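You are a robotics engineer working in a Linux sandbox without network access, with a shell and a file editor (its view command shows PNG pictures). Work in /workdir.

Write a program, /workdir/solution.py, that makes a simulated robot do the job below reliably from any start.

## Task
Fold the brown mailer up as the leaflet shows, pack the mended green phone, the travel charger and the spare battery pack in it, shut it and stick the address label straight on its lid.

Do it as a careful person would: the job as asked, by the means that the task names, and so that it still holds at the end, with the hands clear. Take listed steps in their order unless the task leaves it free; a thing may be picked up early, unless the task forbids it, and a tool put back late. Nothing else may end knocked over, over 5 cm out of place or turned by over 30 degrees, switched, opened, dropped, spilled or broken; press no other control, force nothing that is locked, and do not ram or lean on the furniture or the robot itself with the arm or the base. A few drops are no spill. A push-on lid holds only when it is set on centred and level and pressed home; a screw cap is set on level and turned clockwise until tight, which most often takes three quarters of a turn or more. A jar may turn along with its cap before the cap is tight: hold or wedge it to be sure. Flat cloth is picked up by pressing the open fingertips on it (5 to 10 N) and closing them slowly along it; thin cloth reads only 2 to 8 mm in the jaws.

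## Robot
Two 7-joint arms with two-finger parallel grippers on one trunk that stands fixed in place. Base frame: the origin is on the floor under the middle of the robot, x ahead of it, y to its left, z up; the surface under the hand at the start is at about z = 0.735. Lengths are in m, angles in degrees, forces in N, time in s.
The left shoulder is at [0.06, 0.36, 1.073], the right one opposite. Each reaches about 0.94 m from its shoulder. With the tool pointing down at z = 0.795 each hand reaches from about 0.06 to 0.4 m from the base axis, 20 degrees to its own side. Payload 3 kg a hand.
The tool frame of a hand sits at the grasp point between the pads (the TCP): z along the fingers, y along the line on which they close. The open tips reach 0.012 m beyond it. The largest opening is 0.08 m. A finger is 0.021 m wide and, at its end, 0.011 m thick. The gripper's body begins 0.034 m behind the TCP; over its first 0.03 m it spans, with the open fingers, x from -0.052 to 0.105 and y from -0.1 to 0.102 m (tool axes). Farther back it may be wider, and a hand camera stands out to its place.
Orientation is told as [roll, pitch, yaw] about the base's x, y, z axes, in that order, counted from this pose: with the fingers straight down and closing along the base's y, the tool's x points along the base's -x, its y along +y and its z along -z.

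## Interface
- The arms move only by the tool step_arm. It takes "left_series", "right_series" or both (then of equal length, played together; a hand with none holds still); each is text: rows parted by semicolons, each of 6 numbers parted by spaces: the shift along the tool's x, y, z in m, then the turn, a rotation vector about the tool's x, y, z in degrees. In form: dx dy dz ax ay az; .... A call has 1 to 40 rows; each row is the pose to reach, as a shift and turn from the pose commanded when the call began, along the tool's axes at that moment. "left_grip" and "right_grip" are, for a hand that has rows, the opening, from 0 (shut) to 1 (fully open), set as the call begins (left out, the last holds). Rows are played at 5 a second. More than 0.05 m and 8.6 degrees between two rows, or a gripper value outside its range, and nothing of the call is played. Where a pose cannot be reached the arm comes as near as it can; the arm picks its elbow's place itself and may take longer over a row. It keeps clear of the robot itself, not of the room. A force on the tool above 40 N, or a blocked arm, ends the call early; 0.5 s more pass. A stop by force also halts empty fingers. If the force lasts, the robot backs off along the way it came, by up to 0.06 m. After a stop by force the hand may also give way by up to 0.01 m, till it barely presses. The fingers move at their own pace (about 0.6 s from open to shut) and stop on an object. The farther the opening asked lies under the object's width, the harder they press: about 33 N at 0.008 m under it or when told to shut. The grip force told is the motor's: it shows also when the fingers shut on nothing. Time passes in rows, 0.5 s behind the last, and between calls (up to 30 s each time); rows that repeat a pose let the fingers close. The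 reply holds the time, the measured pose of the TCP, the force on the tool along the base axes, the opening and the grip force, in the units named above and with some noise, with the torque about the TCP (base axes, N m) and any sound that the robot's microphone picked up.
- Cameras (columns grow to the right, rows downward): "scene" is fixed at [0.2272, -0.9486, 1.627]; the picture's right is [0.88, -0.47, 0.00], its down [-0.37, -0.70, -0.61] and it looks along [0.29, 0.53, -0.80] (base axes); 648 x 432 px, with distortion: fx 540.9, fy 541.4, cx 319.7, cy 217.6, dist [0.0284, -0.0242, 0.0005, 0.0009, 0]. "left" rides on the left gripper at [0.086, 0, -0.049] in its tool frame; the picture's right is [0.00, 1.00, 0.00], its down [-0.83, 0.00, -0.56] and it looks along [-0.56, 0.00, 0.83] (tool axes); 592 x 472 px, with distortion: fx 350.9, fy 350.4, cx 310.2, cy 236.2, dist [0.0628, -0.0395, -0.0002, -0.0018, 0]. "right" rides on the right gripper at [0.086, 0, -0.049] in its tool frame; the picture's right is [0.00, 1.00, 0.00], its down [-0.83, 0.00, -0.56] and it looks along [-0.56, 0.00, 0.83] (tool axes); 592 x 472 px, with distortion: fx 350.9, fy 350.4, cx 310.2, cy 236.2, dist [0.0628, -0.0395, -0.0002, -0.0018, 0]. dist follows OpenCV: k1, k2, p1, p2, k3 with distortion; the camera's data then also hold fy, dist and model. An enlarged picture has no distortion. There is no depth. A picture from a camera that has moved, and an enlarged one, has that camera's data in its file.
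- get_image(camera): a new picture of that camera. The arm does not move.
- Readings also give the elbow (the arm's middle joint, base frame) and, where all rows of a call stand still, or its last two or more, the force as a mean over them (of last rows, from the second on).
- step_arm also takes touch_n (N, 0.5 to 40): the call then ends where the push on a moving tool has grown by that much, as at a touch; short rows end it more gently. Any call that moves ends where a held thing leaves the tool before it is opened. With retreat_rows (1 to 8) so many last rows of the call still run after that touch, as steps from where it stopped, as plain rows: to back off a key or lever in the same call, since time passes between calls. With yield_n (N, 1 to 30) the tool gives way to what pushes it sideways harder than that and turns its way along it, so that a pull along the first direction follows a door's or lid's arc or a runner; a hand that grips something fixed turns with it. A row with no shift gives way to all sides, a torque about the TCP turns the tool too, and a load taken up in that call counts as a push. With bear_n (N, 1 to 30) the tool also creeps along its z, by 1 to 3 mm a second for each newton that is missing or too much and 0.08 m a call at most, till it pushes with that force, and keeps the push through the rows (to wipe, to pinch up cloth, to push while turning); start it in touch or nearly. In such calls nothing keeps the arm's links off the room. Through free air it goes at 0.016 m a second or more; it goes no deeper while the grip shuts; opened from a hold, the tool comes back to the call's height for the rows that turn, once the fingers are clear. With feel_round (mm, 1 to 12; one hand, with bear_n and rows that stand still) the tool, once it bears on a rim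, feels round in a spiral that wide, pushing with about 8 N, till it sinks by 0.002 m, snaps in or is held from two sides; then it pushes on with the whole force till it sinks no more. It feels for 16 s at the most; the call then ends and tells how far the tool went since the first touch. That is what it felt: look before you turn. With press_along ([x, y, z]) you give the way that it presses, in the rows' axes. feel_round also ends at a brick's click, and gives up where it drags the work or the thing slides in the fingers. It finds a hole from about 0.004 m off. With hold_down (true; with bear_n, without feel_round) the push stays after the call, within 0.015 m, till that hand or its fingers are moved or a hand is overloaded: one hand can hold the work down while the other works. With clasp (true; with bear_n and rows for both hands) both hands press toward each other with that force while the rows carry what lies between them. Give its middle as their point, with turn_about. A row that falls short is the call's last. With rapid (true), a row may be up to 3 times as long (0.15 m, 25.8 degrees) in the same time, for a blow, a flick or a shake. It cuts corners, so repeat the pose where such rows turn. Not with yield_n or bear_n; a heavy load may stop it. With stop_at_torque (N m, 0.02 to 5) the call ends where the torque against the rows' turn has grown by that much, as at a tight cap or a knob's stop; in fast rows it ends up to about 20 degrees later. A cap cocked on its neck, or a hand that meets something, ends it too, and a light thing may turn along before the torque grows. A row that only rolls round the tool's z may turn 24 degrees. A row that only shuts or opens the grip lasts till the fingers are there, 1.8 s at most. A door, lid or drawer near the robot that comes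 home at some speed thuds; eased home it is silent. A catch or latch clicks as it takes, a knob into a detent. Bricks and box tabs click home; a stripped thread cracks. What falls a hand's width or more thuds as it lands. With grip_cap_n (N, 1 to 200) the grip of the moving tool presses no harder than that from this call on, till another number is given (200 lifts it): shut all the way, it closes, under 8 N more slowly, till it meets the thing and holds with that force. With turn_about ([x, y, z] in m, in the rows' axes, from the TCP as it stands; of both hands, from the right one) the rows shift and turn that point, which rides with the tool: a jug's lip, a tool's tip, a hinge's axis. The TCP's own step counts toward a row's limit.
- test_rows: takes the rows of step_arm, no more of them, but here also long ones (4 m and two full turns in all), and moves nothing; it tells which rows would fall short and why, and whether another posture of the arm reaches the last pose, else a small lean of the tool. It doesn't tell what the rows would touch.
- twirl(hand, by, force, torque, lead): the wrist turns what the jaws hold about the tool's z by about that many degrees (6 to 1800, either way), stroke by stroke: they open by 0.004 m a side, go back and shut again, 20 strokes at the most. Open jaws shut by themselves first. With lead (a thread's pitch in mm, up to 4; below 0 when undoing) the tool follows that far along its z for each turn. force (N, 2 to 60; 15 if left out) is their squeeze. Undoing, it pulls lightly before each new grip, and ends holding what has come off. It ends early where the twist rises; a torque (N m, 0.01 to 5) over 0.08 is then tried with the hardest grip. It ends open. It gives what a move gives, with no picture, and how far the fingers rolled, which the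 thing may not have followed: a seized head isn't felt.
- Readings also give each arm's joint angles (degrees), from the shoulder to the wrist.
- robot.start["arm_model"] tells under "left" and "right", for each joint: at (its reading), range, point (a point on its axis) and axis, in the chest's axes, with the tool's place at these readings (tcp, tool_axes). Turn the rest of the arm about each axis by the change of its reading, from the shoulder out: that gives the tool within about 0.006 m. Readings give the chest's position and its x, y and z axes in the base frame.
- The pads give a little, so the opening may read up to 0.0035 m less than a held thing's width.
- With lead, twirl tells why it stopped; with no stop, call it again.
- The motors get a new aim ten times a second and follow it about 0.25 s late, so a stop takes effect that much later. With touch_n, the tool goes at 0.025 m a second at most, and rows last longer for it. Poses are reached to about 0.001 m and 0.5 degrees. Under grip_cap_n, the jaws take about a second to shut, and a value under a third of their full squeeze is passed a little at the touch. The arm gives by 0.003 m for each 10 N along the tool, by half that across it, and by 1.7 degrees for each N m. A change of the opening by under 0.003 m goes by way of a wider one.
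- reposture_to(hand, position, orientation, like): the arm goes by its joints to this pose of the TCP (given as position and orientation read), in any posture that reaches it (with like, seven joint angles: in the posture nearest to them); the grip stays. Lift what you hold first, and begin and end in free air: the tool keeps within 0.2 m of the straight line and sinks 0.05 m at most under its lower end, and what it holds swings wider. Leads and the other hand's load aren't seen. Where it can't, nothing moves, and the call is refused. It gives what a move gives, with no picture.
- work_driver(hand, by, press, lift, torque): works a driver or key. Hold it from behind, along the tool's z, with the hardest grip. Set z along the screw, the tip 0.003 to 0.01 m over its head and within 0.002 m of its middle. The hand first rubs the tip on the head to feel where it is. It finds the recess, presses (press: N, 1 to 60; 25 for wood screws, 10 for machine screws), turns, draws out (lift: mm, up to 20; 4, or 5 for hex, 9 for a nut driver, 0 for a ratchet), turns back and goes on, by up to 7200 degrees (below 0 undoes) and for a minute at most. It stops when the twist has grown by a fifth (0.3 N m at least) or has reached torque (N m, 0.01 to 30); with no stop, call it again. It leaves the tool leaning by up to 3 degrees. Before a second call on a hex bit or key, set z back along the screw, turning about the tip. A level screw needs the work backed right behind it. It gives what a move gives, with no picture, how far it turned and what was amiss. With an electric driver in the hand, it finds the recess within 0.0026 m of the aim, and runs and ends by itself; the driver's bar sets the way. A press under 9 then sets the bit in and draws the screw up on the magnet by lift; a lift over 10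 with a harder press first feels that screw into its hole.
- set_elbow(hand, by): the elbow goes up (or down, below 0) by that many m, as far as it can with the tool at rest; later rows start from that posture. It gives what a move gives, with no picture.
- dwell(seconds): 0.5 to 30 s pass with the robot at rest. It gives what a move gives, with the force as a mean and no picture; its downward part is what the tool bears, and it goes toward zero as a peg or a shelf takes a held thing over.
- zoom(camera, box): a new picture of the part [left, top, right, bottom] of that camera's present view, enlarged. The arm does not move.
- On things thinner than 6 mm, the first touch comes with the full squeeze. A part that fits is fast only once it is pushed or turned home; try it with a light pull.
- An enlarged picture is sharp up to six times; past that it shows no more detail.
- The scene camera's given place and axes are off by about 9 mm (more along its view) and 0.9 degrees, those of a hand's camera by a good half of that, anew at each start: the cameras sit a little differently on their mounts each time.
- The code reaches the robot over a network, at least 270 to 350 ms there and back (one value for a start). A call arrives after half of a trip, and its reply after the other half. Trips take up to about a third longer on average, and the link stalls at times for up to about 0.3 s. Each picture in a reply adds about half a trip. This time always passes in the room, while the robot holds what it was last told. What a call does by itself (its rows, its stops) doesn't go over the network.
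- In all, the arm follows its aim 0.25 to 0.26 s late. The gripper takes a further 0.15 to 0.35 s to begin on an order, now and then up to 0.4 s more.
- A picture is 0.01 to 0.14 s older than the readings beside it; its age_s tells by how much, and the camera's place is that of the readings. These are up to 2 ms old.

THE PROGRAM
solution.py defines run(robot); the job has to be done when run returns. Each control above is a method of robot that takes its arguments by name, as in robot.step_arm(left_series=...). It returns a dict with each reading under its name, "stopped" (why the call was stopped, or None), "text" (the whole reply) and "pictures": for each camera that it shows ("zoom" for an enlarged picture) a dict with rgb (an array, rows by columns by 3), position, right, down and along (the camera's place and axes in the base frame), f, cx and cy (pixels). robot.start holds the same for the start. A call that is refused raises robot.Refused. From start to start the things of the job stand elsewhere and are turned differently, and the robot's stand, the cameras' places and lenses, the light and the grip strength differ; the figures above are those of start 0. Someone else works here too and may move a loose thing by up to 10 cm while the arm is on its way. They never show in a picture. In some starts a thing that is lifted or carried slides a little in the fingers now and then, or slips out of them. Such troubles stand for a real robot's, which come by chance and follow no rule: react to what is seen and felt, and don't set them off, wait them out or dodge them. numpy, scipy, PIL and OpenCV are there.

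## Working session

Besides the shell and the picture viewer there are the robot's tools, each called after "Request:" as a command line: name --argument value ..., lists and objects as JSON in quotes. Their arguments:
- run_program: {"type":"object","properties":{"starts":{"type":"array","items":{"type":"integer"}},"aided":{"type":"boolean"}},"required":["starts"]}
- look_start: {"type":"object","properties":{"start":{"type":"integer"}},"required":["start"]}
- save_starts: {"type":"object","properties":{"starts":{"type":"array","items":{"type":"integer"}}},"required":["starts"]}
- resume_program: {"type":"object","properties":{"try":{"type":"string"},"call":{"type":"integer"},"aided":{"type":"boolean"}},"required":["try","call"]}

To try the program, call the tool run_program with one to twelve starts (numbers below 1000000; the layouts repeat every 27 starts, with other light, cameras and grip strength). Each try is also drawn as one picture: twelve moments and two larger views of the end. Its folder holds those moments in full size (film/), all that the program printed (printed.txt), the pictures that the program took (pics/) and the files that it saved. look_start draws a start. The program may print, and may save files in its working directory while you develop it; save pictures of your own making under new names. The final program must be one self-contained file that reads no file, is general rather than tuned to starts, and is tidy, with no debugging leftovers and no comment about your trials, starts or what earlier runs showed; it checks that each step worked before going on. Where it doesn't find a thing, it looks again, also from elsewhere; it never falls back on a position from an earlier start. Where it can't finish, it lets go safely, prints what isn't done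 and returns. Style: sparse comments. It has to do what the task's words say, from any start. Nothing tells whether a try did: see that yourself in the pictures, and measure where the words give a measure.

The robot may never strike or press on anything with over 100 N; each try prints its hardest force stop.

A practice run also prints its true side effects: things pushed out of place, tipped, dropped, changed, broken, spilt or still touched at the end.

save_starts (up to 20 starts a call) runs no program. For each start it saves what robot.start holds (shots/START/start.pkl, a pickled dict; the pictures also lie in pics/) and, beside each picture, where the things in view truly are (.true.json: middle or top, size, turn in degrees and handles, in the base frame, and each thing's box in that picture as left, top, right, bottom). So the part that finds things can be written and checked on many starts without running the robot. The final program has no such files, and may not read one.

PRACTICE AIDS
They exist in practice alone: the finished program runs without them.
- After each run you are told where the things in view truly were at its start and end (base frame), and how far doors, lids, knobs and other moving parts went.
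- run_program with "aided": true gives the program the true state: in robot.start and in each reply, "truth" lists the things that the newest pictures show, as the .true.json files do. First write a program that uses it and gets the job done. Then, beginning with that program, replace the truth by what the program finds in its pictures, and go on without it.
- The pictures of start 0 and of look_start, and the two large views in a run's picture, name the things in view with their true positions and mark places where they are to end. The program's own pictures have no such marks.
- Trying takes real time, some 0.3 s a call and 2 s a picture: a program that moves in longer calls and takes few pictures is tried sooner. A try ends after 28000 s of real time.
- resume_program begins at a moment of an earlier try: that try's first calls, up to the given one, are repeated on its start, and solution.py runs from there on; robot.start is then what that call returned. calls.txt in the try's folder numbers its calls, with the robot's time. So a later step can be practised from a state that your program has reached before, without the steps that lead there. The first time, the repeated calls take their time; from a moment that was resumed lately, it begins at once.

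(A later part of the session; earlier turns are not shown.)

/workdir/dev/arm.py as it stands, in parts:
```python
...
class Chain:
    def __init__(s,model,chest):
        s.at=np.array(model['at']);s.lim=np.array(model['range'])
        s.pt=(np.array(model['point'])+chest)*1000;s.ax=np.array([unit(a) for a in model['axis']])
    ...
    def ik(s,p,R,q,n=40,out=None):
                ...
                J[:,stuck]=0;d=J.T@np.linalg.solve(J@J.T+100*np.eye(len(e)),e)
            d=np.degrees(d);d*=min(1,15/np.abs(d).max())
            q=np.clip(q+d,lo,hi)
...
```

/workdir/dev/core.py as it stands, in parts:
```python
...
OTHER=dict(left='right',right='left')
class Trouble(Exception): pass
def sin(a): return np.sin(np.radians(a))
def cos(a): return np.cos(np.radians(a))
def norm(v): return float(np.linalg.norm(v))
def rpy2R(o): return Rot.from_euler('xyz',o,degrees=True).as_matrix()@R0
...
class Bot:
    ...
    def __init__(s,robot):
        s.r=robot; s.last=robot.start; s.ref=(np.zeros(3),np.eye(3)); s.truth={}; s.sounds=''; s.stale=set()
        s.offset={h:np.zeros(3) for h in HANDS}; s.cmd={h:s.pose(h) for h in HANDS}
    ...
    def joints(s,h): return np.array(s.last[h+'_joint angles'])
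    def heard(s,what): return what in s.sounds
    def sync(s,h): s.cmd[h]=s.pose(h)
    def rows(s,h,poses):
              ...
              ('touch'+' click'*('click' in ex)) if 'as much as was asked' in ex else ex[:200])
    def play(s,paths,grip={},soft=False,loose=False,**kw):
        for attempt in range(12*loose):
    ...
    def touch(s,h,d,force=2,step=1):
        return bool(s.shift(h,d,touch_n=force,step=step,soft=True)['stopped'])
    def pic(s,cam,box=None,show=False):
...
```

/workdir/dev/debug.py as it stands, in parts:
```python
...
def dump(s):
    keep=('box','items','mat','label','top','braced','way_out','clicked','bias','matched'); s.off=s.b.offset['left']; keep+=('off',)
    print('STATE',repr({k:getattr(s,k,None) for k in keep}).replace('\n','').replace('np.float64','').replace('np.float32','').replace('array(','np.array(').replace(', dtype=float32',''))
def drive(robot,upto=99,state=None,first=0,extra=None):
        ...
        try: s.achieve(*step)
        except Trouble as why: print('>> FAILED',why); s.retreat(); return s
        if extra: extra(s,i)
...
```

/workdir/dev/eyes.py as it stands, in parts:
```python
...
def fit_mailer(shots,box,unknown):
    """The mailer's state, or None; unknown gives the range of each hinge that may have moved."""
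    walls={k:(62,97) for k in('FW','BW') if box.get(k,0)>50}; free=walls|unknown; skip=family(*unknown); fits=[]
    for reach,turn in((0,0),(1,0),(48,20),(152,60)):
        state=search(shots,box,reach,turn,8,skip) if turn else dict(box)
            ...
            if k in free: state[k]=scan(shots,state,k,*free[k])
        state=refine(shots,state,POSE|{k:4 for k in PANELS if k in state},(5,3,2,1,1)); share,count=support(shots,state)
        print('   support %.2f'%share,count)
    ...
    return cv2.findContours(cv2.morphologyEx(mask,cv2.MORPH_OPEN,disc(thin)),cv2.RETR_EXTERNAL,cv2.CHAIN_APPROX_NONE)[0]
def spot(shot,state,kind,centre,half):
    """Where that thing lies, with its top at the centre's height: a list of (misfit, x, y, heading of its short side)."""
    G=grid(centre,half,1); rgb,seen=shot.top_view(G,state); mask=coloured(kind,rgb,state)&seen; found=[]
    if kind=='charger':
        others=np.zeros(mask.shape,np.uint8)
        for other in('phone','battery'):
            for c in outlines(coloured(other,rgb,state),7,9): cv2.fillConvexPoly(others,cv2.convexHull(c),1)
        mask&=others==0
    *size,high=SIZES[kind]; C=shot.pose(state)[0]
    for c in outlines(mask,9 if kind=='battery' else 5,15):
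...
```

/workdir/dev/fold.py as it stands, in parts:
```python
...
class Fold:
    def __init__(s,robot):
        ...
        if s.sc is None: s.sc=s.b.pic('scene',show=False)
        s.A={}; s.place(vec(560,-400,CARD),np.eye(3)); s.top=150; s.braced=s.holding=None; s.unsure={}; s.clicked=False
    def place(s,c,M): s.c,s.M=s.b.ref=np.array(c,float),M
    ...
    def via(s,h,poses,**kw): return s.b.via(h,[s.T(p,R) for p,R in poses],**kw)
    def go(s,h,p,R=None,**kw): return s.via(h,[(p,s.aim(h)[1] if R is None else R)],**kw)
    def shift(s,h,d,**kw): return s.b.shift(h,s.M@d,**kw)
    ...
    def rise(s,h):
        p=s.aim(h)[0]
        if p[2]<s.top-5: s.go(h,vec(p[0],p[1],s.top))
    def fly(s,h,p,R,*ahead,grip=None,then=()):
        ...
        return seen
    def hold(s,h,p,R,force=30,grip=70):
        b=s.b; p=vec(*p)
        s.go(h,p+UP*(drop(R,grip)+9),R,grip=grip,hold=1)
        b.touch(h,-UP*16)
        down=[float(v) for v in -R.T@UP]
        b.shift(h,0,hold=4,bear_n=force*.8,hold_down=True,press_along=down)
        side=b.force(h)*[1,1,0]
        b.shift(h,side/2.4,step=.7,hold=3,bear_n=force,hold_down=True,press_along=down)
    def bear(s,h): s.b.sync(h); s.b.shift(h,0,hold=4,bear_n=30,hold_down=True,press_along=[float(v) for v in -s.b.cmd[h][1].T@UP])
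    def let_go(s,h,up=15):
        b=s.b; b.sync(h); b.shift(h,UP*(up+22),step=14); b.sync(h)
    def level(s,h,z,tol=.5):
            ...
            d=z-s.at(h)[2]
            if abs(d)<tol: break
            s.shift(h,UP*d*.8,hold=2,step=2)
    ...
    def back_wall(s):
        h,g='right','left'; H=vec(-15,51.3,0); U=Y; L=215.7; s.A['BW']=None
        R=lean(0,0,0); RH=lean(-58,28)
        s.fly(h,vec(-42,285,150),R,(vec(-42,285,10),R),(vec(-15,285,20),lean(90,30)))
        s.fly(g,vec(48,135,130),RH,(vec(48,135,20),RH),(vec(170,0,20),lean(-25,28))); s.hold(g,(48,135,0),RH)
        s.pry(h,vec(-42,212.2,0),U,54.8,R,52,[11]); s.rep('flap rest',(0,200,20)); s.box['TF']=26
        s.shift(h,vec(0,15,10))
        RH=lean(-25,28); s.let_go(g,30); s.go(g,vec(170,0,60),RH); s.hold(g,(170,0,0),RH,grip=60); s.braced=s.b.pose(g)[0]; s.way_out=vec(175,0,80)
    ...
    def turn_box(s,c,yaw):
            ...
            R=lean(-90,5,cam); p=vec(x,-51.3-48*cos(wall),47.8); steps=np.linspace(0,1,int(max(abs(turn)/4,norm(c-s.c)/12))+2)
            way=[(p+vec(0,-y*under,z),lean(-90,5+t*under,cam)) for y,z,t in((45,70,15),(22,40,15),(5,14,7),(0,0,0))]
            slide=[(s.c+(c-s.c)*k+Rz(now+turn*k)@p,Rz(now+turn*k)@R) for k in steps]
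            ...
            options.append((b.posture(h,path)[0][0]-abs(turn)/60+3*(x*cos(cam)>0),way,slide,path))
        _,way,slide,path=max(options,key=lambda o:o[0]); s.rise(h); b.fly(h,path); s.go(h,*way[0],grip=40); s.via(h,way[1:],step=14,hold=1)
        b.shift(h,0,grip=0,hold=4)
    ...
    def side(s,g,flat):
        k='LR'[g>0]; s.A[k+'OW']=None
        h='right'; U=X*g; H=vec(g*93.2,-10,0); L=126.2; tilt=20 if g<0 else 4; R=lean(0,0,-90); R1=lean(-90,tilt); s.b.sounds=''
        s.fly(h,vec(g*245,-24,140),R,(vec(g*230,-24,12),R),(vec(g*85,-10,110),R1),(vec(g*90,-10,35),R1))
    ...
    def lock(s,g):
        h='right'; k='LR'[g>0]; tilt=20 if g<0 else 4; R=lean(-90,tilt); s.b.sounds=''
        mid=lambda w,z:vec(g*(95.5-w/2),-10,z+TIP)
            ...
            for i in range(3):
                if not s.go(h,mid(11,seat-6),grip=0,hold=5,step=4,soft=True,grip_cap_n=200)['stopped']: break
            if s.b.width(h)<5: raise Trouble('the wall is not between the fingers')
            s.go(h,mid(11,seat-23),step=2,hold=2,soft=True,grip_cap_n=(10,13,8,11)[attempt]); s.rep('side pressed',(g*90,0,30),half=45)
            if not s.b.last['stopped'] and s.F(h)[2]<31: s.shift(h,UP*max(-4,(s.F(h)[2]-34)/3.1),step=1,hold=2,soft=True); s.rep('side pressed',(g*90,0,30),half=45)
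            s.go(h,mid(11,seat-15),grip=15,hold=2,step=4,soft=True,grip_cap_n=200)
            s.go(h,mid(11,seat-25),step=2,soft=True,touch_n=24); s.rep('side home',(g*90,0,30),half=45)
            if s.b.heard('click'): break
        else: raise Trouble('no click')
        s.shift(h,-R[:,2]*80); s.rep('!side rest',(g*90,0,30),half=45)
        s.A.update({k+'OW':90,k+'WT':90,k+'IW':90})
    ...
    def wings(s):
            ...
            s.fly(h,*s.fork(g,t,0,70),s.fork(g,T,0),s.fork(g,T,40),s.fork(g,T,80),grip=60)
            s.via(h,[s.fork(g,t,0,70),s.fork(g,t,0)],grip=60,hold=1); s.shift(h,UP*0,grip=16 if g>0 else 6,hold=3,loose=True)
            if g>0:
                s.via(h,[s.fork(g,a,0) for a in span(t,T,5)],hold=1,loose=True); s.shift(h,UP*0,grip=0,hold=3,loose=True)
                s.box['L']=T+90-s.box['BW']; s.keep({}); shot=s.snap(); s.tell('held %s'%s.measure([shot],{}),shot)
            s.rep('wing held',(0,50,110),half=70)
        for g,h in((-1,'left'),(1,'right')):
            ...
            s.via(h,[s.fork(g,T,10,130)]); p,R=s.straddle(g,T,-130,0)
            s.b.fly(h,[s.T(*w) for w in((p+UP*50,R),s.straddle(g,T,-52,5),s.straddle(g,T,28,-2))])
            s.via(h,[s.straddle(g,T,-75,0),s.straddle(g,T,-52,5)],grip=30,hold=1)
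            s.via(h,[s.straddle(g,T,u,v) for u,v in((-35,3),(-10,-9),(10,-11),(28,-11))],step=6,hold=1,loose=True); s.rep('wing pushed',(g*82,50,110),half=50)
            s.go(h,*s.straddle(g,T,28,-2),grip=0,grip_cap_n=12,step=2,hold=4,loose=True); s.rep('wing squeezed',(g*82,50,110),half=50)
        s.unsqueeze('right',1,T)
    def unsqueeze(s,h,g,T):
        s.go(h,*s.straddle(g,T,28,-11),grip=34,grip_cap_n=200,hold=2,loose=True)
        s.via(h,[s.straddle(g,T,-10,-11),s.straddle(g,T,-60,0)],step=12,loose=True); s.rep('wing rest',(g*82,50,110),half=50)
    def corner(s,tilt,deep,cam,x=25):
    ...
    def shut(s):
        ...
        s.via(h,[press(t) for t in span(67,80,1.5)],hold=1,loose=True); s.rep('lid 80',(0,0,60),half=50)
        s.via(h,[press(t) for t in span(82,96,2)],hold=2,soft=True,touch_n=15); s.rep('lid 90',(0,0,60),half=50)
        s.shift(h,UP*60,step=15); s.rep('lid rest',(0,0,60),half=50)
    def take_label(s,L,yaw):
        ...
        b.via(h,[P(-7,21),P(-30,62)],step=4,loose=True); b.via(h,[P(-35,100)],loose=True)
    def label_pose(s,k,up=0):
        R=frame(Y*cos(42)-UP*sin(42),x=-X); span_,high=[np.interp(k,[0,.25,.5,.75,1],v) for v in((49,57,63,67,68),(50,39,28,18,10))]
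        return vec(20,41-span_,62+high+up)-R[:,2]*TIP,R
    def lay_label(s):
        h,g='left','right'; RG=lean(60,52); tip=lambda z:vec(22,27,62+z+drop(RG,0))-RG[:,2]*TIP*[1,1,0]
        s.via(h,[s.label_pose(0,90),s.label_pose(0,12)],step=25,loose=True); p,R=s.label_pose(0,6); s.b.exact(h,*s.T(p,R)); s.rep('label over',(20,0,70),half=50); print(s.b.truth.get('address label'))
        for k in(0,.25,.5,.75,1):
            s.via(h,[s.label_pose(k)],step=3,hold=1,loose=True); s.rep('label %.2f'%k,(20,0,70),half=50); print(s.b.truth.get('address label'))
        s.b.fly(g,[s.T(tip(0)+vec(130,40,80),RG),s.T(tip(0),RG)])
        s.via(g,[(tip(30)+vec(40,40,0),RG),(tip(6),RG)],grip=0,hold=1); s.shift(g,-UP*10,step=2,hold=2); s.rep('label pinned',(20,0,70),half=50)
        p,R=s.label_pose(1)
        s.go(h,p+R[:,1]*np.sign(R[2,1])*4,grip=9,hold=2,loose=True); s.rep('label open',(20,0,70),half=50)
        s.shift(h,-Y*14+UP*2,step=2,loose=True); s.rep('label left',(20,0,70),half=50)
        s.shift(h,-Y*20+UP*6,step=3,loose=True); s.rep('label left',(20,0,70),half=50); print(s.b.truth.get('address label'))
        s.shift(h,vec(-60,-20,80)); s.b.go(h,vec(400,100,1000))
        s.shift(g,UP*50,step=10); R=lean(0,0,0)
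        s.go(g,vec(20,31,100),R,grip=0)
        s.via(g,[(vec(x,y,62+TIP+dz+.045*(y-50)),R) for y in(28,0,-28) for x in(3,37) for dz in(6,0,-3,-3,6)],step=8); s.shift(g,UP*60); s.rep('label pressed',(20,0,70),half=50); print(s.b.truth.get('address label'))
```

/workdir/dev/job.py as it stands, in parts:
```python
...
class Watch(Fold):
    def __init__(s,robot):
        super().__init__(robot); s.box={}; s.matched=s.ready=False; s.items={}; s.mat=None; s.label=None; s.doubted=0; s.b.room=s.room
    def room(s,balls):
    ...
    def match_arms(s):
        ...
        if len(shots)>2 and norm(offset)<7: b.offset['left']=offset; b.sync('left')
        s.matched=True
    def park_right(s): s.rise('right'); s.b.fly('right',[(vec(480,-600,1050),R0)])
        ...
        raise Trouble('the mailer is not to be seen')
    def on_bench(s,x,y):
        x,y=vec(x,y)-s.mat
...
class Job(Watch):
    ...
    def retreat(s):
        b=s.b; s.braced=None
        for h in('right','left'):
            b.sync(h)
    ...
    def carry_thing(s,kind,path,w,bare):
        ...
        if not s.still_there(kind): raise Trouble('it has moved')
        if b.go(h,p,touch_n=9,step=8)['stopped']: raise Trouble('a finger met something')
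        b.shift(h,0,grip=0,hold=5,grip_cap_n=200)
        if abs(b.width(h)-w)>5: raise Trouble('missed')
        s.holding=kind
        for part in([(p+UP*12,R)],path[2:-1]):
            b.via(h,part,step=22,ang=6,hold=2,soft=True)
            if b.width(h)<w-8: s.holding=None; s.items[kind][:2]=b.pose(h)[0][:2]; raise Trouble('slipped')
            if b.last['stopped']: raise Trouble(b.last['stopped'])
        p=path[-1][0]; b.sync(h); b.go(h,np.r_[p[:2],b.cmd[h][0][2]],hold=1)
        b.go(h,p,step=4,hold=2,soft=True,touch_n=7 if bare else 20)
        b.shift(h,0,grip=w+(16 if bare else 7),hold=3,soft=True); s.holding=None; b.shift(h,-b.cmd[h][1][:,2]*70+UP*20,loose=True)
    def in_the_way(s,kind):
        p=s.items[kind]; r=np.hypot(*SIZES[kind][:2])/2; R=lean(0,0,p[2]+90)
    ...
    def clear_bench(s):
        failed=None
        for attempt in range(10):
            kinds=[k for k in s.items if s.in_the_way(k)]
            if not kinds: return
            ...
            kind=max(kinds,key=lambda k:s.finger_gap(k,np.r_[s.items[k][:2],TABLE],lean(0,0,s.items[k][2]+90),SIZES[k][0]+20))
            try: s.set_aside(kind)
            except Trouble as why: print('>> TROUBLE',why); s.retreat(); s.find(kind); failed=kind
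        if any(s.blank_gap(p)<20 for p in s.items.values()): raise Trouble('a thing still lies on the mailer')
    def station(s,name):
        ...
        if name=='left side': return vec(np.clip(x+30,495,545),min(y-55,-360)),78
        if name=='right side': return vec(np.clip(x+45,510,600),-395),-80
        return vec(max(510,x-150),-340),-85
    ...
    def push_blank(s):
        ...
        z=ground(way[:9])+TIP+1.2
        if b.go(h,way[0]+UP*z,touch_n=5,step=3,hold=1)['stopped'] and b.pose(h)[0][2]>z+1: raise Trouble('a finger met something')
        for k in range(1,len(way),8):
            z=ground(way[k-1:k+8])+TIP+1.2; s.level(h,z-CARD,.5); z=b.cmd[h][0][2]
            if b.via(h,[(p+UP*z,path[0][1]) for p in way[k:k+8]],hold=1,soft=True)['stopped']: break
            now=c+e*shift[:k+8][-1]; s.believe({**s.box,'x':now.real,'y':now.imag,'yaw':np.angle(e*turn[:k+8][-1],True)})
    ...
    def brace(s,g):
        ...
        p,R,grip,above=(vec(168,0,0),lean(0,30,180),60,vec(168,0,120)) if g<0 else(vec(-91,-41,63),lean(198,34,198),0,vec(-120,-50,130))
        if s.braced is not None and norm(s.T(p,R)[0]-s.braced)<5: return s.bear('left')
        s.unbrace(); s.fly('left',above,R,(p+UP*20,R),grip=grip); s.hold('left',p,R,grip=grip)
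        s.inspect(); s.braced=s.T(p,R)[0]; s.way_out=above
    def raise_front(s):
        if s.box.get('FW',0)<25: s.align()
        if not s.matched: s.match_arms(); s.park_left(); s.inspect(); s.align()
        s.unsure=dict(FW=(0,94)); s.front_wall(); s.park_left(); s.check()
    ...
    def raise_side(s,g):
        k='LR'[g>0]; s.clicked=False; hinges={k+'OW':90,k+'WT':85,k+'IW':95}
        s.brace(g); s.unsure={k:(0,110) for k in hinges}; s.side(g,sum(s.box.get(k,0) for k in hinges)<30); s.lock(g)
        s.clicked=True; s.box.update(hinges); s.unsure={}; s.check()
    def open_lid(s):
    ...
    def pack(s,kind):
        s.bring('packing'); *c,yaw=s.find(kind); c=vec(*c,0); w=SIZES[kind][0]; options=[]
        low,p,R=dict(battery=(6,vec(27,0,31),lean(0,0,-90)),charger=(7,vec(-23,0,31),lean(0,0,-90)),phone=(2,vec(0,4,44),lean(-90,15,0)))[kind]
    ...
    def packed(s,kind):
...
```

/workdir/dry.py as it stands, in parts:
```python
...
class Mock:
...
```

```bash
cd /workdir; mkdir -p tmp/old93; cp dev/{core,arm,model,eyes,plan,fold,job,debug}.py tmp/old93/; cat > tmp/p.py <<'E'
import re
from sub import sub
t=open('dev/core.py').read()
a=t.index("    def play(s,paths"); b=t.index("    def go(s,h,p,R=None")
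t=t[:a]+'''    def send(s,h,path,grip,**kw):
        """Plays the poses; returns why that ended early ('touch' for a touch that was asked for), or ''."""
        for i in range(0,len(path),40):
            part=path[i:i+40]; old=s.cmd[h]; kw[h+'_series']=s.rows(h,part)
            opening={h+'_grip':min(1,grip/80)} if i==0 and grip is not None else {}
            s.last=s.r.step_arm(**kw,**opening); text=s.last['text']; p=s.pose(h)[0]; goal=s.cmd[h]=part[-1]
            s.clicks+=any('heard' in line and 'click' in line for line in text.splitlines())
            s.log(h,goal)
            if s.last['stopped'] and 'as much as was asked' in text:
                fine=[q for u,w in zip([old]+part,part) for q in interp(u,w,.1,.2)]
                s.cmd[h]=min(fine+[old],key=lambda q:norm(q[0]-p)); return 'touch'
            if s.last['stopped']: s.sync(h); s.stale.add(h); return s.last['stopped']
            if 'out of reach' in text: s.sync(h); print([s.joints(k) for k in HANDS]); return 'out of reach'
            if h in s.stale and norm(s.force(h))<2 and norm(goal[0]-old[0])>30: s.sync(h); s.stale.discard(h)
            elif 'bear_n' in kw:
                d=old[1]@kw['press_along']; s.cmd[h]=(goal[0]+d*(d@(p-goal[0])),goal[1])
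        return ''
    def via(s,h,poses,grip=None,step=40,ang=8,hold=0,soft=False,loose=False,**kw):
        """Moves through the poses and rests for hold rows. With soft, a stop is returned instead of raised;
        with loose, card that slides out of the fingers doesn't end the move."""
        path=[]
        for p,R in poses: path+=interp(path[-1] if path else s.cmd[h],(np.array(p,float),R),step,ang)
        path+=path[-1:]*hold
        for attempt in range(12):
            why=s.send(h,path,grip,**kw)
            if s.holder==OTHER[h] and '(%s hand)'%s.holder in why and attempt<2: s.sync(s.holder); s.bear(s.holder)
            elif not(loose and 'held thing left' in why): break
            i=int(np.argmin([norm(p-s.pose(h)[0]) for p,R in path])); path=interp(s.cmd[h],path[i])+path[i+1:]
            if grip is not None and abs(grip-s.width(h))<3.5: grip=None
        if why not in('','touch') and not soft: raise Trouble(why)
        return why
    def bear(s,h,force=30,shift=0):
        """Presses straight down, and keeps pressing while the other hand works."""
        s.shift(h,shift,step=.7,hold=4,bear_n=force,hold_down=True,press_along=(-UP@s.cmd[h][1]).tolist()); s.holder=h
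'''+t[b:]
t=t.replace("s.sounds=''; s.stale=set()","s.clicks=0; s.holder=None; s.stale=set()").replace("    def heard(s,what): return what in s.sounds\n","")
t=t.replace("return bool(s.shift(h,d,touch_n=force,step=step,soft=True)['stopped'])","return s.shift(h,d,touch_n=force,step=step,soft=True)")
open('dev/core.py','w').write(t)
sub('dev/arm.py',("d*=min(1,15/np.abs(d).max())","d*=15/max(15,np.abs(d).max())"),("s.lim=np.array(model['range'])","s.lim=np.array(model['range'],float);s.lim[3,1]-=8"))
t=open('dev/fold.py').read()
t=re.sub(r"; s\.A\[[^\]]*\](=s\.A\[[^\]]*\])?=[A-Za-z0-9-]+","",t); t=re.sub(r"s\.A\[[^\]]*\]=[A-Za-z0-9-]+; ","",t)
t=re.sub(r"\n *s\.A\[[^\]]*\]=[A-Za-z0-9-]+(?=\n)","",t); t=re.sub(r"\n *s\.A\.update\([^\n]*\)(?=\n)","",t); t=re.sub(r"s\.A\.update\([^)]*\); ","",t); t=t.replace("s.A={}; ","")
assert 's.A' not in t,re.findall(r'.*s\.A.*',t)
open('dev/fold.py','w').write(t)
sub('dev/fold.py',
("s.braced=s.holding=None; s.unsure={}; s.clicked=False","s.braced=None; s.unsure={}; s.finished=set()"),
("s.go(h,vec(p[0],p[1],s.top))","s.go(h,vec(p[0],p[1],s.top),soft=True)"),
("""    def hold(s,h,p,R,force=30,grip=70):
        b=s.b; p=vec(*p)
        s.go(h,p+UP*(drop(R,grip)+9),R,grip=grip,hold=1)
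        b.touch(h,-UP*16)
        down=[float(v) for v in -R.T@UP]
        b.shift(h,0,hold=4,bear_n=force*.8,hold_down=True,press_along=down)
        side=b.force(h)*[1,1,0]
        b.shift(h,side/2.4,step=.7,hold=3,bear_n=force,hold_down=True,press_along=down)
    def bear(s,h): s.b.sync(h); s.b.shift(h,0,hold=4,bear_n=30,hold_down=True,press_along=[float(v) for v in -s.b.cmd[h][1].T@UP])
    def let_go(s,h,up=15):
        b=s.b; b.sync(h);""","""    def creep(s,h,poses,**kw):
        \"\"\"A slow move through what should be free air.\"\"\"
        if s.via(h,poses,step=8,touch_n=6,**kw): raise Trouble('a finger met something')
    def hold(s,h,p,R,grip=70):
        \"\"\"Holds the mailer down at p, without dragging it sideways.\"\"\"
        b=s.b; p=vec(*p)+UP*(drop(R,grip)+9)
        s.go(h,p+UP*min(60,s.aim(h)[0][2]-p[2]),R,grip=grip,hold=1); s.creep(h,[(p,R)],hold=1)
        if not b.touch(h,-UP*18): raise Trouble('nothing under the fingers')
        b.bear(h,24); b.bear(h,30,b.force(h)*[1,1,0]/2.4)
    def let_go(s,h,up=15):
        b=s.b; b.holder=None; b.sync(h);"""),
("            if abs(d)<tol: break","            if abs(d)<tol or d<0 and s.F(h)[2]>4: break"),
("""        s.fly(h,vec(-42,285,150),R,(vec(-42,285,10),R),(vec(-15,285,20),lean(90,30)))
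""","""        wait=lambda:s.fly(h,vec(-42,285,150),R,(vec(-42,285,10),R),(vec(-15,285,20),lean(90,30)))
        wait()
"""),
("s.hold(g,(48,135,0),RH)\n","s.hold(g,(48,135,0),RH)\n        s.confirm(); wait()\n"),
("H=vec(-15,51.3,0); U=Y; L=215.7","U=Y"),
("((45,70,15),(22,40,15),(5,14,7),(0,0,0))","((45,70,0),(22,40,10),(5,14,7),(0,0,0))"),
("s.via(h,way[1:],step=14,hold=1)","s.creep(h,way[1:],hold=1)"),
("R1=lean(-90,tilt); s.b.sounds=''","R1=lean(-90,tilt)"),
("h='right'; k='LR'[g>0]; tilt=20 if g<0 else 4; R=lean(-90,tilt); s.b.sounds=''","h='right'; tilt=20 if g<0 else 4; R=lean(-90,tilt)"),
("grip_cap_n=200)['stopped']: break","grip_cap_n=200): break"),
("s.go(h,mid(11,seat-23),step=2,hold=2,soft=True,grip_cap_n=(10,13,8,11)[attempt]);","stop=s.go(h,mid(11,seat-23),step=2,hold=2,soft=True,grip_cap_n=(10,13,8,11)[attempt]);"),
("if not s.b.last['stopped'] and s.F(h)[2]<31","if not stop and s.F(h)[2]<31"),
("if s.b.heard('click'): break","if s.b.clicks: break"),
("s.shift(h,-R[:,2]*80); s.rep('!side rest'","s.shift(h,-R[:,2]*12,step=3); s.shift(h,-R[:,2]*68); s.rep('!side rest'"),
("""            s.via(h,[s.fork(g,t,0,70),s.fork(g,t,0)],grip=60,hold=1); s.shift""","""            s.go(h,*s.fork(g,t,0,70),grip=60); s.creep(h,[s.fork(g,t,0)],hold=1); s.shift"""),
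("""s.shift(h,UP*0,grip=0,hold=3,loose=True)
""","""s.shift(h,UP*0,grip=0,hold=3,loose=True)
                if s.b.width(h)<1.2: raise Trouble('the wing is not between the fingers')
"""),
("""            s.via(h,[s.straddle(g,T,-75,0),s.straddle(g,T,-52,5)],grip=30,hold=1)
            s.via(h,[s.straddle(g,T,u,v) for u,v in((-35,3),(-10,-9),(10,-11),(28,-11))],step=6,hold=1,loose=True);""",
"""            s.via(h,[s.straddle(g,T,-75,12),s.straddle(g,T,-52,16)],grip=46,hold=1)
            s.via(h,[s.straddle(g,T,u,v) for u,v in((-35,13),(-10,-1),(10,-3),(28,-3))],step=6,hold=1,loose=True);"""),
("s.straddle(g,T,-52,5),s.straddle(g,T,28,-2))])","s.straddle(g,T,-52,16),s.straddle(g,T,28,-2))])"),
("grip=0,grip_cap_n=12,step=2,hold=4,loose=True)","grip=0,grip_cap_n=12,step=2,hold=6,loose=True)"),
("s.straddle(g,T,28,-11),grip=34,grip_cap_n=200,hold=2,loose=True)\n        s.via(h,[s.straddle(g,T,-10,-11),s.straddle(g,T,-60,0)]","s.straddle(g,T,28,-8),grip=40,grip_cap_n=200,hold=2,loose=True)\n        s.via(h,[s.straddle(g,T,-10,-8),s.straddle(g,T,-60,3)]"),
("""        s.via(h,[press(t) for t in span(82,96,2)],hold=2,soft=True,touch_n=15); s.rep('lid 90',(0,0,60),half=50)
""","""        for force in(15,10,6):
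            s.via(h,[press(t) for t in span(82,96,2) if press(t)[0][2]<s.aim(h)[0][2]+.1],hold=2,soft=True,touch_n=force); s.rep('lid 90',(0,0,60),half=50)
            if s.at(h)[2]<77: s.finished.add('lid'); break
"""),
)
t=open('dev/fold.py').read(); a=t.index("    def label_pose")
t=t[:a]+'''    def label_pose(s,k,up=0):
        """k runs from 0, with the label's far end on the lid, to 1, with all but the held end laid down."""
        R=frame(Y*cos(42)-UP*sin(42),x=-X); back,high=[np.interp(k,[0,.25,.5,.75,1],v) for v in((49,57,63,67,68),(50,39,28,18,10))]
        return vec(0,40+61*cos(s.box['BW'])-back,62+high+up)-R[:,2]*TIP,R
    def lay_label(s):
        h,g='left','right'; RG=lean(60,52); tip=lambda z:vec(2,27,62+z+drop(RG,0))-RG[:,2]*TIP*[1,1,0]
        s.via(h,[s.label_pose(0,90),s.label_pose(0,22)],step=25,loose=True); s.glance(); s.park_right()
        s.via(h,[s.label_pose(0,22),s.label_pose(0,12)],step=15,loose=True); s.b.exact(h,*s.T(*s.label_pose(0,6))); s.rep('label over',(0,0,70),half=50); print(s.b.truth.get('address label'))
        for k in(0,.25,.5,.75,1): s.via(h,[s.label_pose(k)],step=3,hold=1,loose=True)
        s.rep('label laid',(0,0,70),half=50); aside=tip(0)+vec(130,40,80)
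        s.b.fly(g,[s.T(aside,RG),s.T(tip(0),RG)])
        s.via(g,[(tip(30)+vec(40,40,0),RG),(tip(6),RG)],grip=0,hold=1); s.shift(g,-UP*10,step=2,hold=2); s.rep('label pinned',(0,0,70),half=50)
        p,R=s.label_pose(1)
        s.go(h,p+R[:,1]*np.sign(R[2,1])*4,grip=9,hold=2,loose=True)
        s.shift(h,-Y*14+UP*2,step=2,loose=True); s.shift(h,-Y*20+UP*6,step=3,loose=True); s.rep('label left',(0,0,70),half=50); print(s.b.truth.get('address label'))
        s.go(g,tip(15),step=5); s.via(g,[(tip(30)+vec(40,40,0),RG),(aside,RG)],soft=True)
        s.shift(h,vec(-40,0,70),soft=True); s.shift(h,vec(-120,20,30),soft=True)
    def press_label(s):
        h='right'; R=lean(0,0,0); s.fly(h,vec(-17,28,100),R,grip=0)
        s.via(h,[(vec(x,y,62+TIP+dz+.045*(y-50)),R) for y in(28,0,-28) for x in(-17,17) for dz in(6,0,-3,-3,6)],step=8); s.shift(h,UP*60); s.rep('label pressed',(0,0,70),half=50); print(s.b.truth.get('address label'))
    def push_box(s,far):
        """Slides the shut box toward its left end."""
        h='right'; R=lean(0,0,0); s.fly(h,vec(118,0,110),R,(vec(118,0,36),R),(vec(100-far,0,36),R),grip=64)
        s.creep(h,[(vec(118,0,36),R)]); s.go(h,vec(105-far,0,36),step=6,hold=1,touch_n=15); s.shift(h,X*10); s.shift(h,UP*70)
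        x,y,_=s.c-s.M@X*far; s.believe({**s.box,'x':x,'y':y})
    def push_phone(s):
        """Slides the phone to the back wall, out of the tuck flap's way."""
        h='right'; R=lean(0,0,-90); s.fly(h,vec(0,-36,90),R,(vec(0,-36,38),R),grip=40)
        if not s.go(h,vec(0,-36,38.5),step=6,hold=1,touch_n=4): s.go(h,vec(0,-13,38.5),step=3,hold=1,touch_n=8); s.shift(h,-Y*8,step=4)
        s.shift(h,UP*60,step=15)
'''
open('dev/fold.py','w').write(t)
sub('dev/eyes.py',
("""    walls={k:(62,97) for k in('FW','BW') if box.get(k,0)>50}; free=walls|unknown; skip=family(*unknown); fits=[]
""","""    walls={k:(62,97) for k in('FW','BW') if box.get(k,0)>50}; skip=family(*unknown); fits=[]; give={k:4 for k in PANELS}
    if box.get('LIW',0)>80 and 'LIW' not in unknown:
        walls={}; box=box|dict(FW=84.5,BW=88 if box['L']>45 else 84.5); give.update(FW=.15,BW=.15)
    free=walls|unknown
"""),("POSE|{k:4 for k in PANELS if k in state}","POSE|{k:give[k] for k in PANELS if k in state}"),
("""    G=grid(centre,half,1); rgb,seen=shot.top_view(G,state); mask=coloured(kind,rgb,state)&seen; found=[]
    if kind=='charger':
        others=np.zeros(mask.shape,np.uint8)
        for other in('phone','battery'):
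            for c in outlines(coloured(other,rgb,state),7,9): cv2.fillConvexPoly(others,cv2.convexHull(c),1)
        mask&=others==0
""","""    G=grid(centre,half,1); mask=thing_mask(shot,state,kind,G); found=[]
"""),
("def spot(shot","""def thing_mask(shot,state,kind,G):
    rgb,seen=shot.top_view(G,state); others=np.uint8(~seen)
    if kind=='charger':
        for other in('phone','battery'):
            for c in outlines(coloured(other,rgb,state),7,9): cv2.fillConvexPoly(others,cv2.convexHull(c),1)
    return coloured(kind,rgb,state)&(others==0)
def spot(shot"""))
sub('dev/job.py',
("s.matched=s.ready=False; ",""),
("    def on_bench(s","""    def confirm(s):
        \"\"\"Checks that the mailer was still in its place when a hand came down on it.\"\"\"
        c,yaw=s.c,s.box['yaw']; s.inspect()
        if norm(s.c-c)>9 or abs(turn_of(s.box['yaw']-yaw))>5: raise Trouble('the mailer has moved')
    def glance(s):
        \"\"\"Looks at the mailer past the left hand, and goes by that only if it has plainly moved.\"\"\"
        shot=s.look(s.c+UP*40,[s.box['yaw']+a for a in(0,30,-30,60)],32,340); s.keep({}); box=fit_mailer([shot],s.box,{})
        if box and(np.hypot(box['x']-s.c[0],box['y']-s.c[1])>5 or abs(turn_of(box['yaw']-s.box['yaw']))>2): s.believe(box)
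        print('   glance',box and(vec(box['x'],box['y'],box['yaw'])-vec(s.box['x'],s.box['y'],s.box['yaw']))); s.tell('glance',shot)
    def on_bench(s"""),
("        s.matched=True","        s.finished.add('match')"),("if not s.matched:","if 'match' not in s.finished:"),
("s.inspect(); s.ready=True","s.inspect(); s.finished.add('survey')"),("prepare,lambda:s.ready","prepare,lambda:'survey' in s.finished"),
("b=s.b; s.braced=None\n","b=s.b; s.braced=b.holder=None\n"),
("""        if b.go(h,p,touch_n=9,step=8)['stopped']: raise""","""        if b.go(h,p,touch_n=9,step=8): raise"""),
("""        s.holding=kind
        for part in([(p+UP*12,R)],path[2:-1]):
            b.via(h,part,step=22,ang=6,hold=2,soft=True)
            if b.width(h)<w-8: s.holding=None; s.items[kind][:2]=b.pose(h)[0][:2]; raise Trouble('slipped')
            if b.last['stopped']: raise Trouble(b.last['stopped'])
        p=path[-1][0]; b.sync(h); b.go(h,np.r_[p[:2],b.cmd[h][0][2]],hold=1)
        b.go(h,p,step=4,hold=2,soft=True,touch_n=7 if bare else 20)
        b.shift(h,0,grip=w+(16 if bare else 7),hold=3,soft=True); s.holding=None; b.shift(h,-b.cmd[h][1][:,2]*70+UP*20,loose=True)
""","""        def carry(poses):
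            why=b.via(h,poses,step=22,ang=6,hold=2,soft=True)
            if b.width(h)<w-8: s.items[kind][:2]=b.pose(h)[0][:2]; raise Trouble('it has slipped')
            return why
        def set_down(goal,force):
            b.sync(h); b.go(h,np.r_[goal[:2],b.cmd[h][0][2]],hold=1,soft=True)
            b.go(h,goal+UP*15,step=6,soft=True,touch_n=7) or b.go(h,goal,step=4,hold=2,soft=True,touch_n=force)
            return '' if b.pose(h)[0][2]<goal[2]+12 else 'something is in its place'
        why=carry([(p+UP*12,R)]) or carry(path[2:-1]) or set_down(path[-1][0],7 if bare else 20)
        if why:
            here,Q=b.cmd[h]; way=path[2:-1-(not bare)]; k=int(np.argmin([norm((q-here)[:2]) for q,_ in way]))
            carry([(np.r_[here[:2],way[k][0][2]],Q)]+way[k::-1]+[(p+UP*30,R)]); set_down(p-UP*4,7)
        b.shift(h,0,grip=w+(16 if bare or why else 7),hold=3,soft=True); b.shift(h,-b.cmd[h][1][:,2]*70+UP*20,loose=True)
        if why: raise Trouble(why)
"""),
("""        failed=None
        for attempt in range(10):
            kinds=[k for k in s.items if s.in_the_way(k)]""","""        failed=None; moved=[]
        for attempt in range(10):
            kinds=[k for k in s.items if s.in_the_way(k) and(k not in moved or s.blank_gap(s.items[k])<60)]"""),
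("try: s.set_aside(kind)\n","try: s.set_aside(kind); moved.append(kind)\n"),
("np.clip(x+45,510,600)","np.clip(x+45,535,600)"),
("touch_n=5,step=3,hold=1)['stopped'] and","touch_n=5,step=3,hold=1) and"),
("hold=1,soft=True)['stopped']: break","hold=1,soft=True) or b.force(h)[2]>5: break"),
("<5: return s.bear('left')","<5: s.b.sync('left'); return s.b.bear('left')"),
("        s.inspect(); s.braced=s.T(p,R)[0]; s.way_out=above","        s.confirm(); s.braced=s.T(p,R)[0]; s.way_out=above"),
("""k='LR'[g>0]; s.clicked=False; hinges={k+'OW':90,k+'WT':85,k+'IW':95}
        s.brace(g); s.unsure={k:(0,110) for k in hinges}; s.side(g,sum(s.box.get(k,0) for k in hinges)<30); s.lock(g)
        s.clicked=True; s.box.update(hinges); s.unsure={}; s.check()""","""k='LR'[g>0]; hinges={k+'OW':90,k+'WT':89,k+'IW':91}
        s.brace(g); s.unsure={k:(0,110) for k in hinges}; s.b.clicks=0
        try: s.side(g,sum(s.box.get(k,0) for k in hinges)<30); s.lock(g)
        finally:
            if s.b.clicks: s.finished.add(k); s.box.update(hinges); s.unsure={}
        s.check()"""),("lambda:s.raise_side(g),lambda:s.clicked","lambda:s.raise_side(g),lambda:k in s.finished"),
("vec(27,0,31)","vec(27,11,31)"),("vec(-23,0,31)","vec(-23,6,31)"),
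("path=[(up+UP*(s.top-170),Rc),(c,Rc)]+way+[(over,R),(p+UP*22,R),(p,R)]","path=[(up+UP*(s.top-170),Rc),(c,Rc)]+way+[(over,R),(p+UP*58,R),(p,R)]"),
("s.items[kind]=np.r_[p[:2],0]; s.check()","s.items[kind]=np.r_[p[:2],0]; s.check()\n        if kind=='phone': s.push_phone(); s.check()"),
("""        rgb,seen=shot.top_view(s.c+grid((0,0,38 if kind=='phone' else 20),(82,46),1)@s.M.T,s.box)
        area=max([cv2.contourArea(c) for c in outlines(coloured(kind,rgb,s.box)&seen,9,5)],default=0)""",
"""        mask=thing_mask(shot,s.box,kind,s.c+grid((0,2,38 if kind=='phone' else 20),(82,48),1)@s.M.T)
        area=max([cv2.contourArea(c) for c in outlines(mask,9,11)],default=0)"""),
("return area>.3*np.prod","return area>.4*np.prod"),
("""        s.bring('packing'); s.unsure=dict(L=(-60,105)); s.wings(); s.shut(); s.top=150; s.park_left()
        s.box.update(L=95,TF=88,LLW=92,RLW=92); s.check()
    def stick_label(s):
        s.bring_shut(); s.find_label(); s.inspect(); s.park_right()
        s.take_label(*s.label); s.lay_label(); s.park_left(); s.inspect()
    def bring_shut(s): pass
""","""        if max(s.box.get('LLW',0),s.box.get('RLW',0))>40: raise GiveUp('the lid does not go home')
        s.bring('packing'); s.unsure=dict(L=(-60,105),LLW=(-20,120),RLW=(-20,120)); s.wings(); s.shut(); s.top=150; s.park_left()
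        s.box.update(L=94,TF=85,LLW=103,RLW=94); s.unsure=dict(L=(60,100)); s.check()
    def stick_label(s):
        for attempt in range(3):
            far=min(-275,s.mat[1]+120)-s.c[1]
            if far>15: s.push_box(min(far,110)); s.inspect()
        s.find_label(); s.park_right(); s.take_label(*s.label); s.lay_label(); s.park_left(); s.press_label(); s.inspect()
    def labelled(s):
        shot=s.look(s.c+UP*60,[s.box['yaw']-a for a in(90,60,120)],5,260)
        for _,x,y,yaw in spot(shot,s.box,'label',s.c+UP*61,(110,110)):
            at=s.M.T@(vec(x,y,0)-s.c); skew=(yaw-s.box['yaw']+45)%90-45; print('   label at',at[:2],'%.1f'%skew)
            if abs(at[0])<50 and abs(at[1])<15 and abs(skew)<6: return True
        return False
"""),
("lambda:angle('BW')+angle('L')>172","lambda:'lid' in s.finished and angle('BW')+angle('L')>168"),("s.stick_label,lambda:True","s.stick_label,s.labelled"))
sub('dev/core.py',("class Trouble(Exception): pass","class Trouble(Exception):\n    \"\"\"A step went wrong and may be tried again.\"\"\"\nclass GiveUp(Exception):\n    \"\"\"Another try would only do harm.\"\"\""))
sub('dev/debug.py',("'clicked','bias','matched'","'finished','bias'"),("except Trouble as why: print('>> FAILED'","except (Trouble,GiveUp) as why: print('>> FAILED'"))
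sub('dry.py',("G['Bot'].heard=lambda s,w:True;","G['Bot'].clicks=property(lambda s:1,lambda s,v:None);J.glance=lambda s:s.look(s.c+40*G['UP'],[s.box['yaw']+a for a in(0,30,-30,60)],32,340);J.labelled=lambda s:(s.look(s.c+60*G['UP'],[s.box['yaw']-a for a in(90,60,120)],5,260),1);"),("k.get('touch_n',9)<4","k.get('touch_n',9)<3"))
E
PYTHONPATH=tmp python3 tmp/p.py && grep -n "stopped\|s\.A\b\|holding\|sounds" dev/{fold,job}.py | cut -c1-120; ./mk.sh e26; (K=2 OMP_NUM_THREADS=1 python3 dry.py 10 > tmp/d10.txt 2>&1 & K=2 OMP_NUM_THREADS=1 python3 dry.py 4 > tmp/d4.txt 2>&1; wait); cut -c1-200 tmp/d10.txt tmp/d4.txt
```

```text
95    detour [262.4 211.5 159.1 103.5  56.3  19.7  -4.3 -13.7  -7.   14.8  31.9  64.5]
122    detour [ 90.8  53.4  13.2 -11.4 -18.8  -9.4  15.5  53.8 103.  160.1 213.4 262.4]
135    detour [240.  222.2 194.  159.3 120.2  80.1  43.7  16.5  13.9  20.8  34.4  64.5]
171    detour [102.4  12.3 -26.9  -6.4 -49.4 -71.2 -63.9 -31.7  22.5  91.3 166.5 231.2]
184    detour [104.   72.2  47.4  29.7  19.6  16.9  21.2  32.1  48.7  70.3  93.2 115.3]
247    detour [115.3  76.8  33.   -2.7 -24.2 -34.7 -38.2 -28.2 -13.3  13.9  54.7 103.8]
!! step 5 call 272 ['right'] ik 0 gap 21 [-64  42  49 144  12  -9 -60] 26 17
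!! step 5 call 278 ['right'] ik 0 gap 21 [-40  27  24 150   7 -12 -36] 21 32
280    detour [ 97.6  81.3  60.3  38.5  22.7  12.6   9.1  14.5  29.4  53.2  82.5 115.3]
389    detour [100.1  72.1  46.5  18.5  -3.5 -15.5 -12.    2.3  14.2  32.9  59.7  88.9]
407    detour [77.  70.7 60.3 56.7 54.8 37.6 23.6 17.6 19.9 30.5 40.4 44.8]
425    detour [ 66.7  43.   12.  -17.1 -27.9 -23.7 -12.6   5.2  29.4  59.6  95.3 135.3]
10 dry gap 21 489 calls 1231 s cpu 102 pushes 4 ('p', 486, -800) ('b', 366, -760) ('c', 606, -760) room {(1, 'r', 'feed'): 6, (2, 'l', 'feed'): -3}
89    detour [262.4 213.6 156.7 102.4  57.   22.3  -0.1  -8.7  -2.3  12.4  30.9  64.6]
116    detour [ 90.8  55.8  18.2  -4.1 -10.2  -0.5  23.6  60.1 107.  161.7 217.9 262.4]
163    detour [102.4  38.6   0.8   0.9  18.7  43.2  70.4  96.2 127.8 164.8 203.4 240. ]
237    detour [115.2  81.2  45.6  14.   -6.2 -13.8 -17.5 -10.    6.   27.5  61.1 103.8]
!! step 5 call 262 ['right'] ik 0 gap 21 [-56  43  45 135  15  -5 -60] 26 17
!! step 5 call 268 ['right'] ik 0 gap 21 [-33  29  20 142   8  -7 -35] 21 32
377    detour [100.1  72.1  46.5  18.5  -3.5 -15.5 -12.    2.2  14.1  32.9  59.7  90.3]
395    detour [77.  70.7 60.3 56.7 54.8 37.6 23.7 17.6 19.9 30.5 40.4 44.8]
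413    detour [ 66.7  43.   11.9 -17.1 -27.9 -23.7 -12.6   5.1  29.3  59.6  95.3 135.3]
4 dry gap 14 477 calls 1203 s cpu 103 pushes 5 ('c', 518, -900) ('b', 618, -820) room {(2, 'r', 'feed'): 1, (3, 'r', 'feed'): 1, (11, 'l', 'feed'): 4}
```

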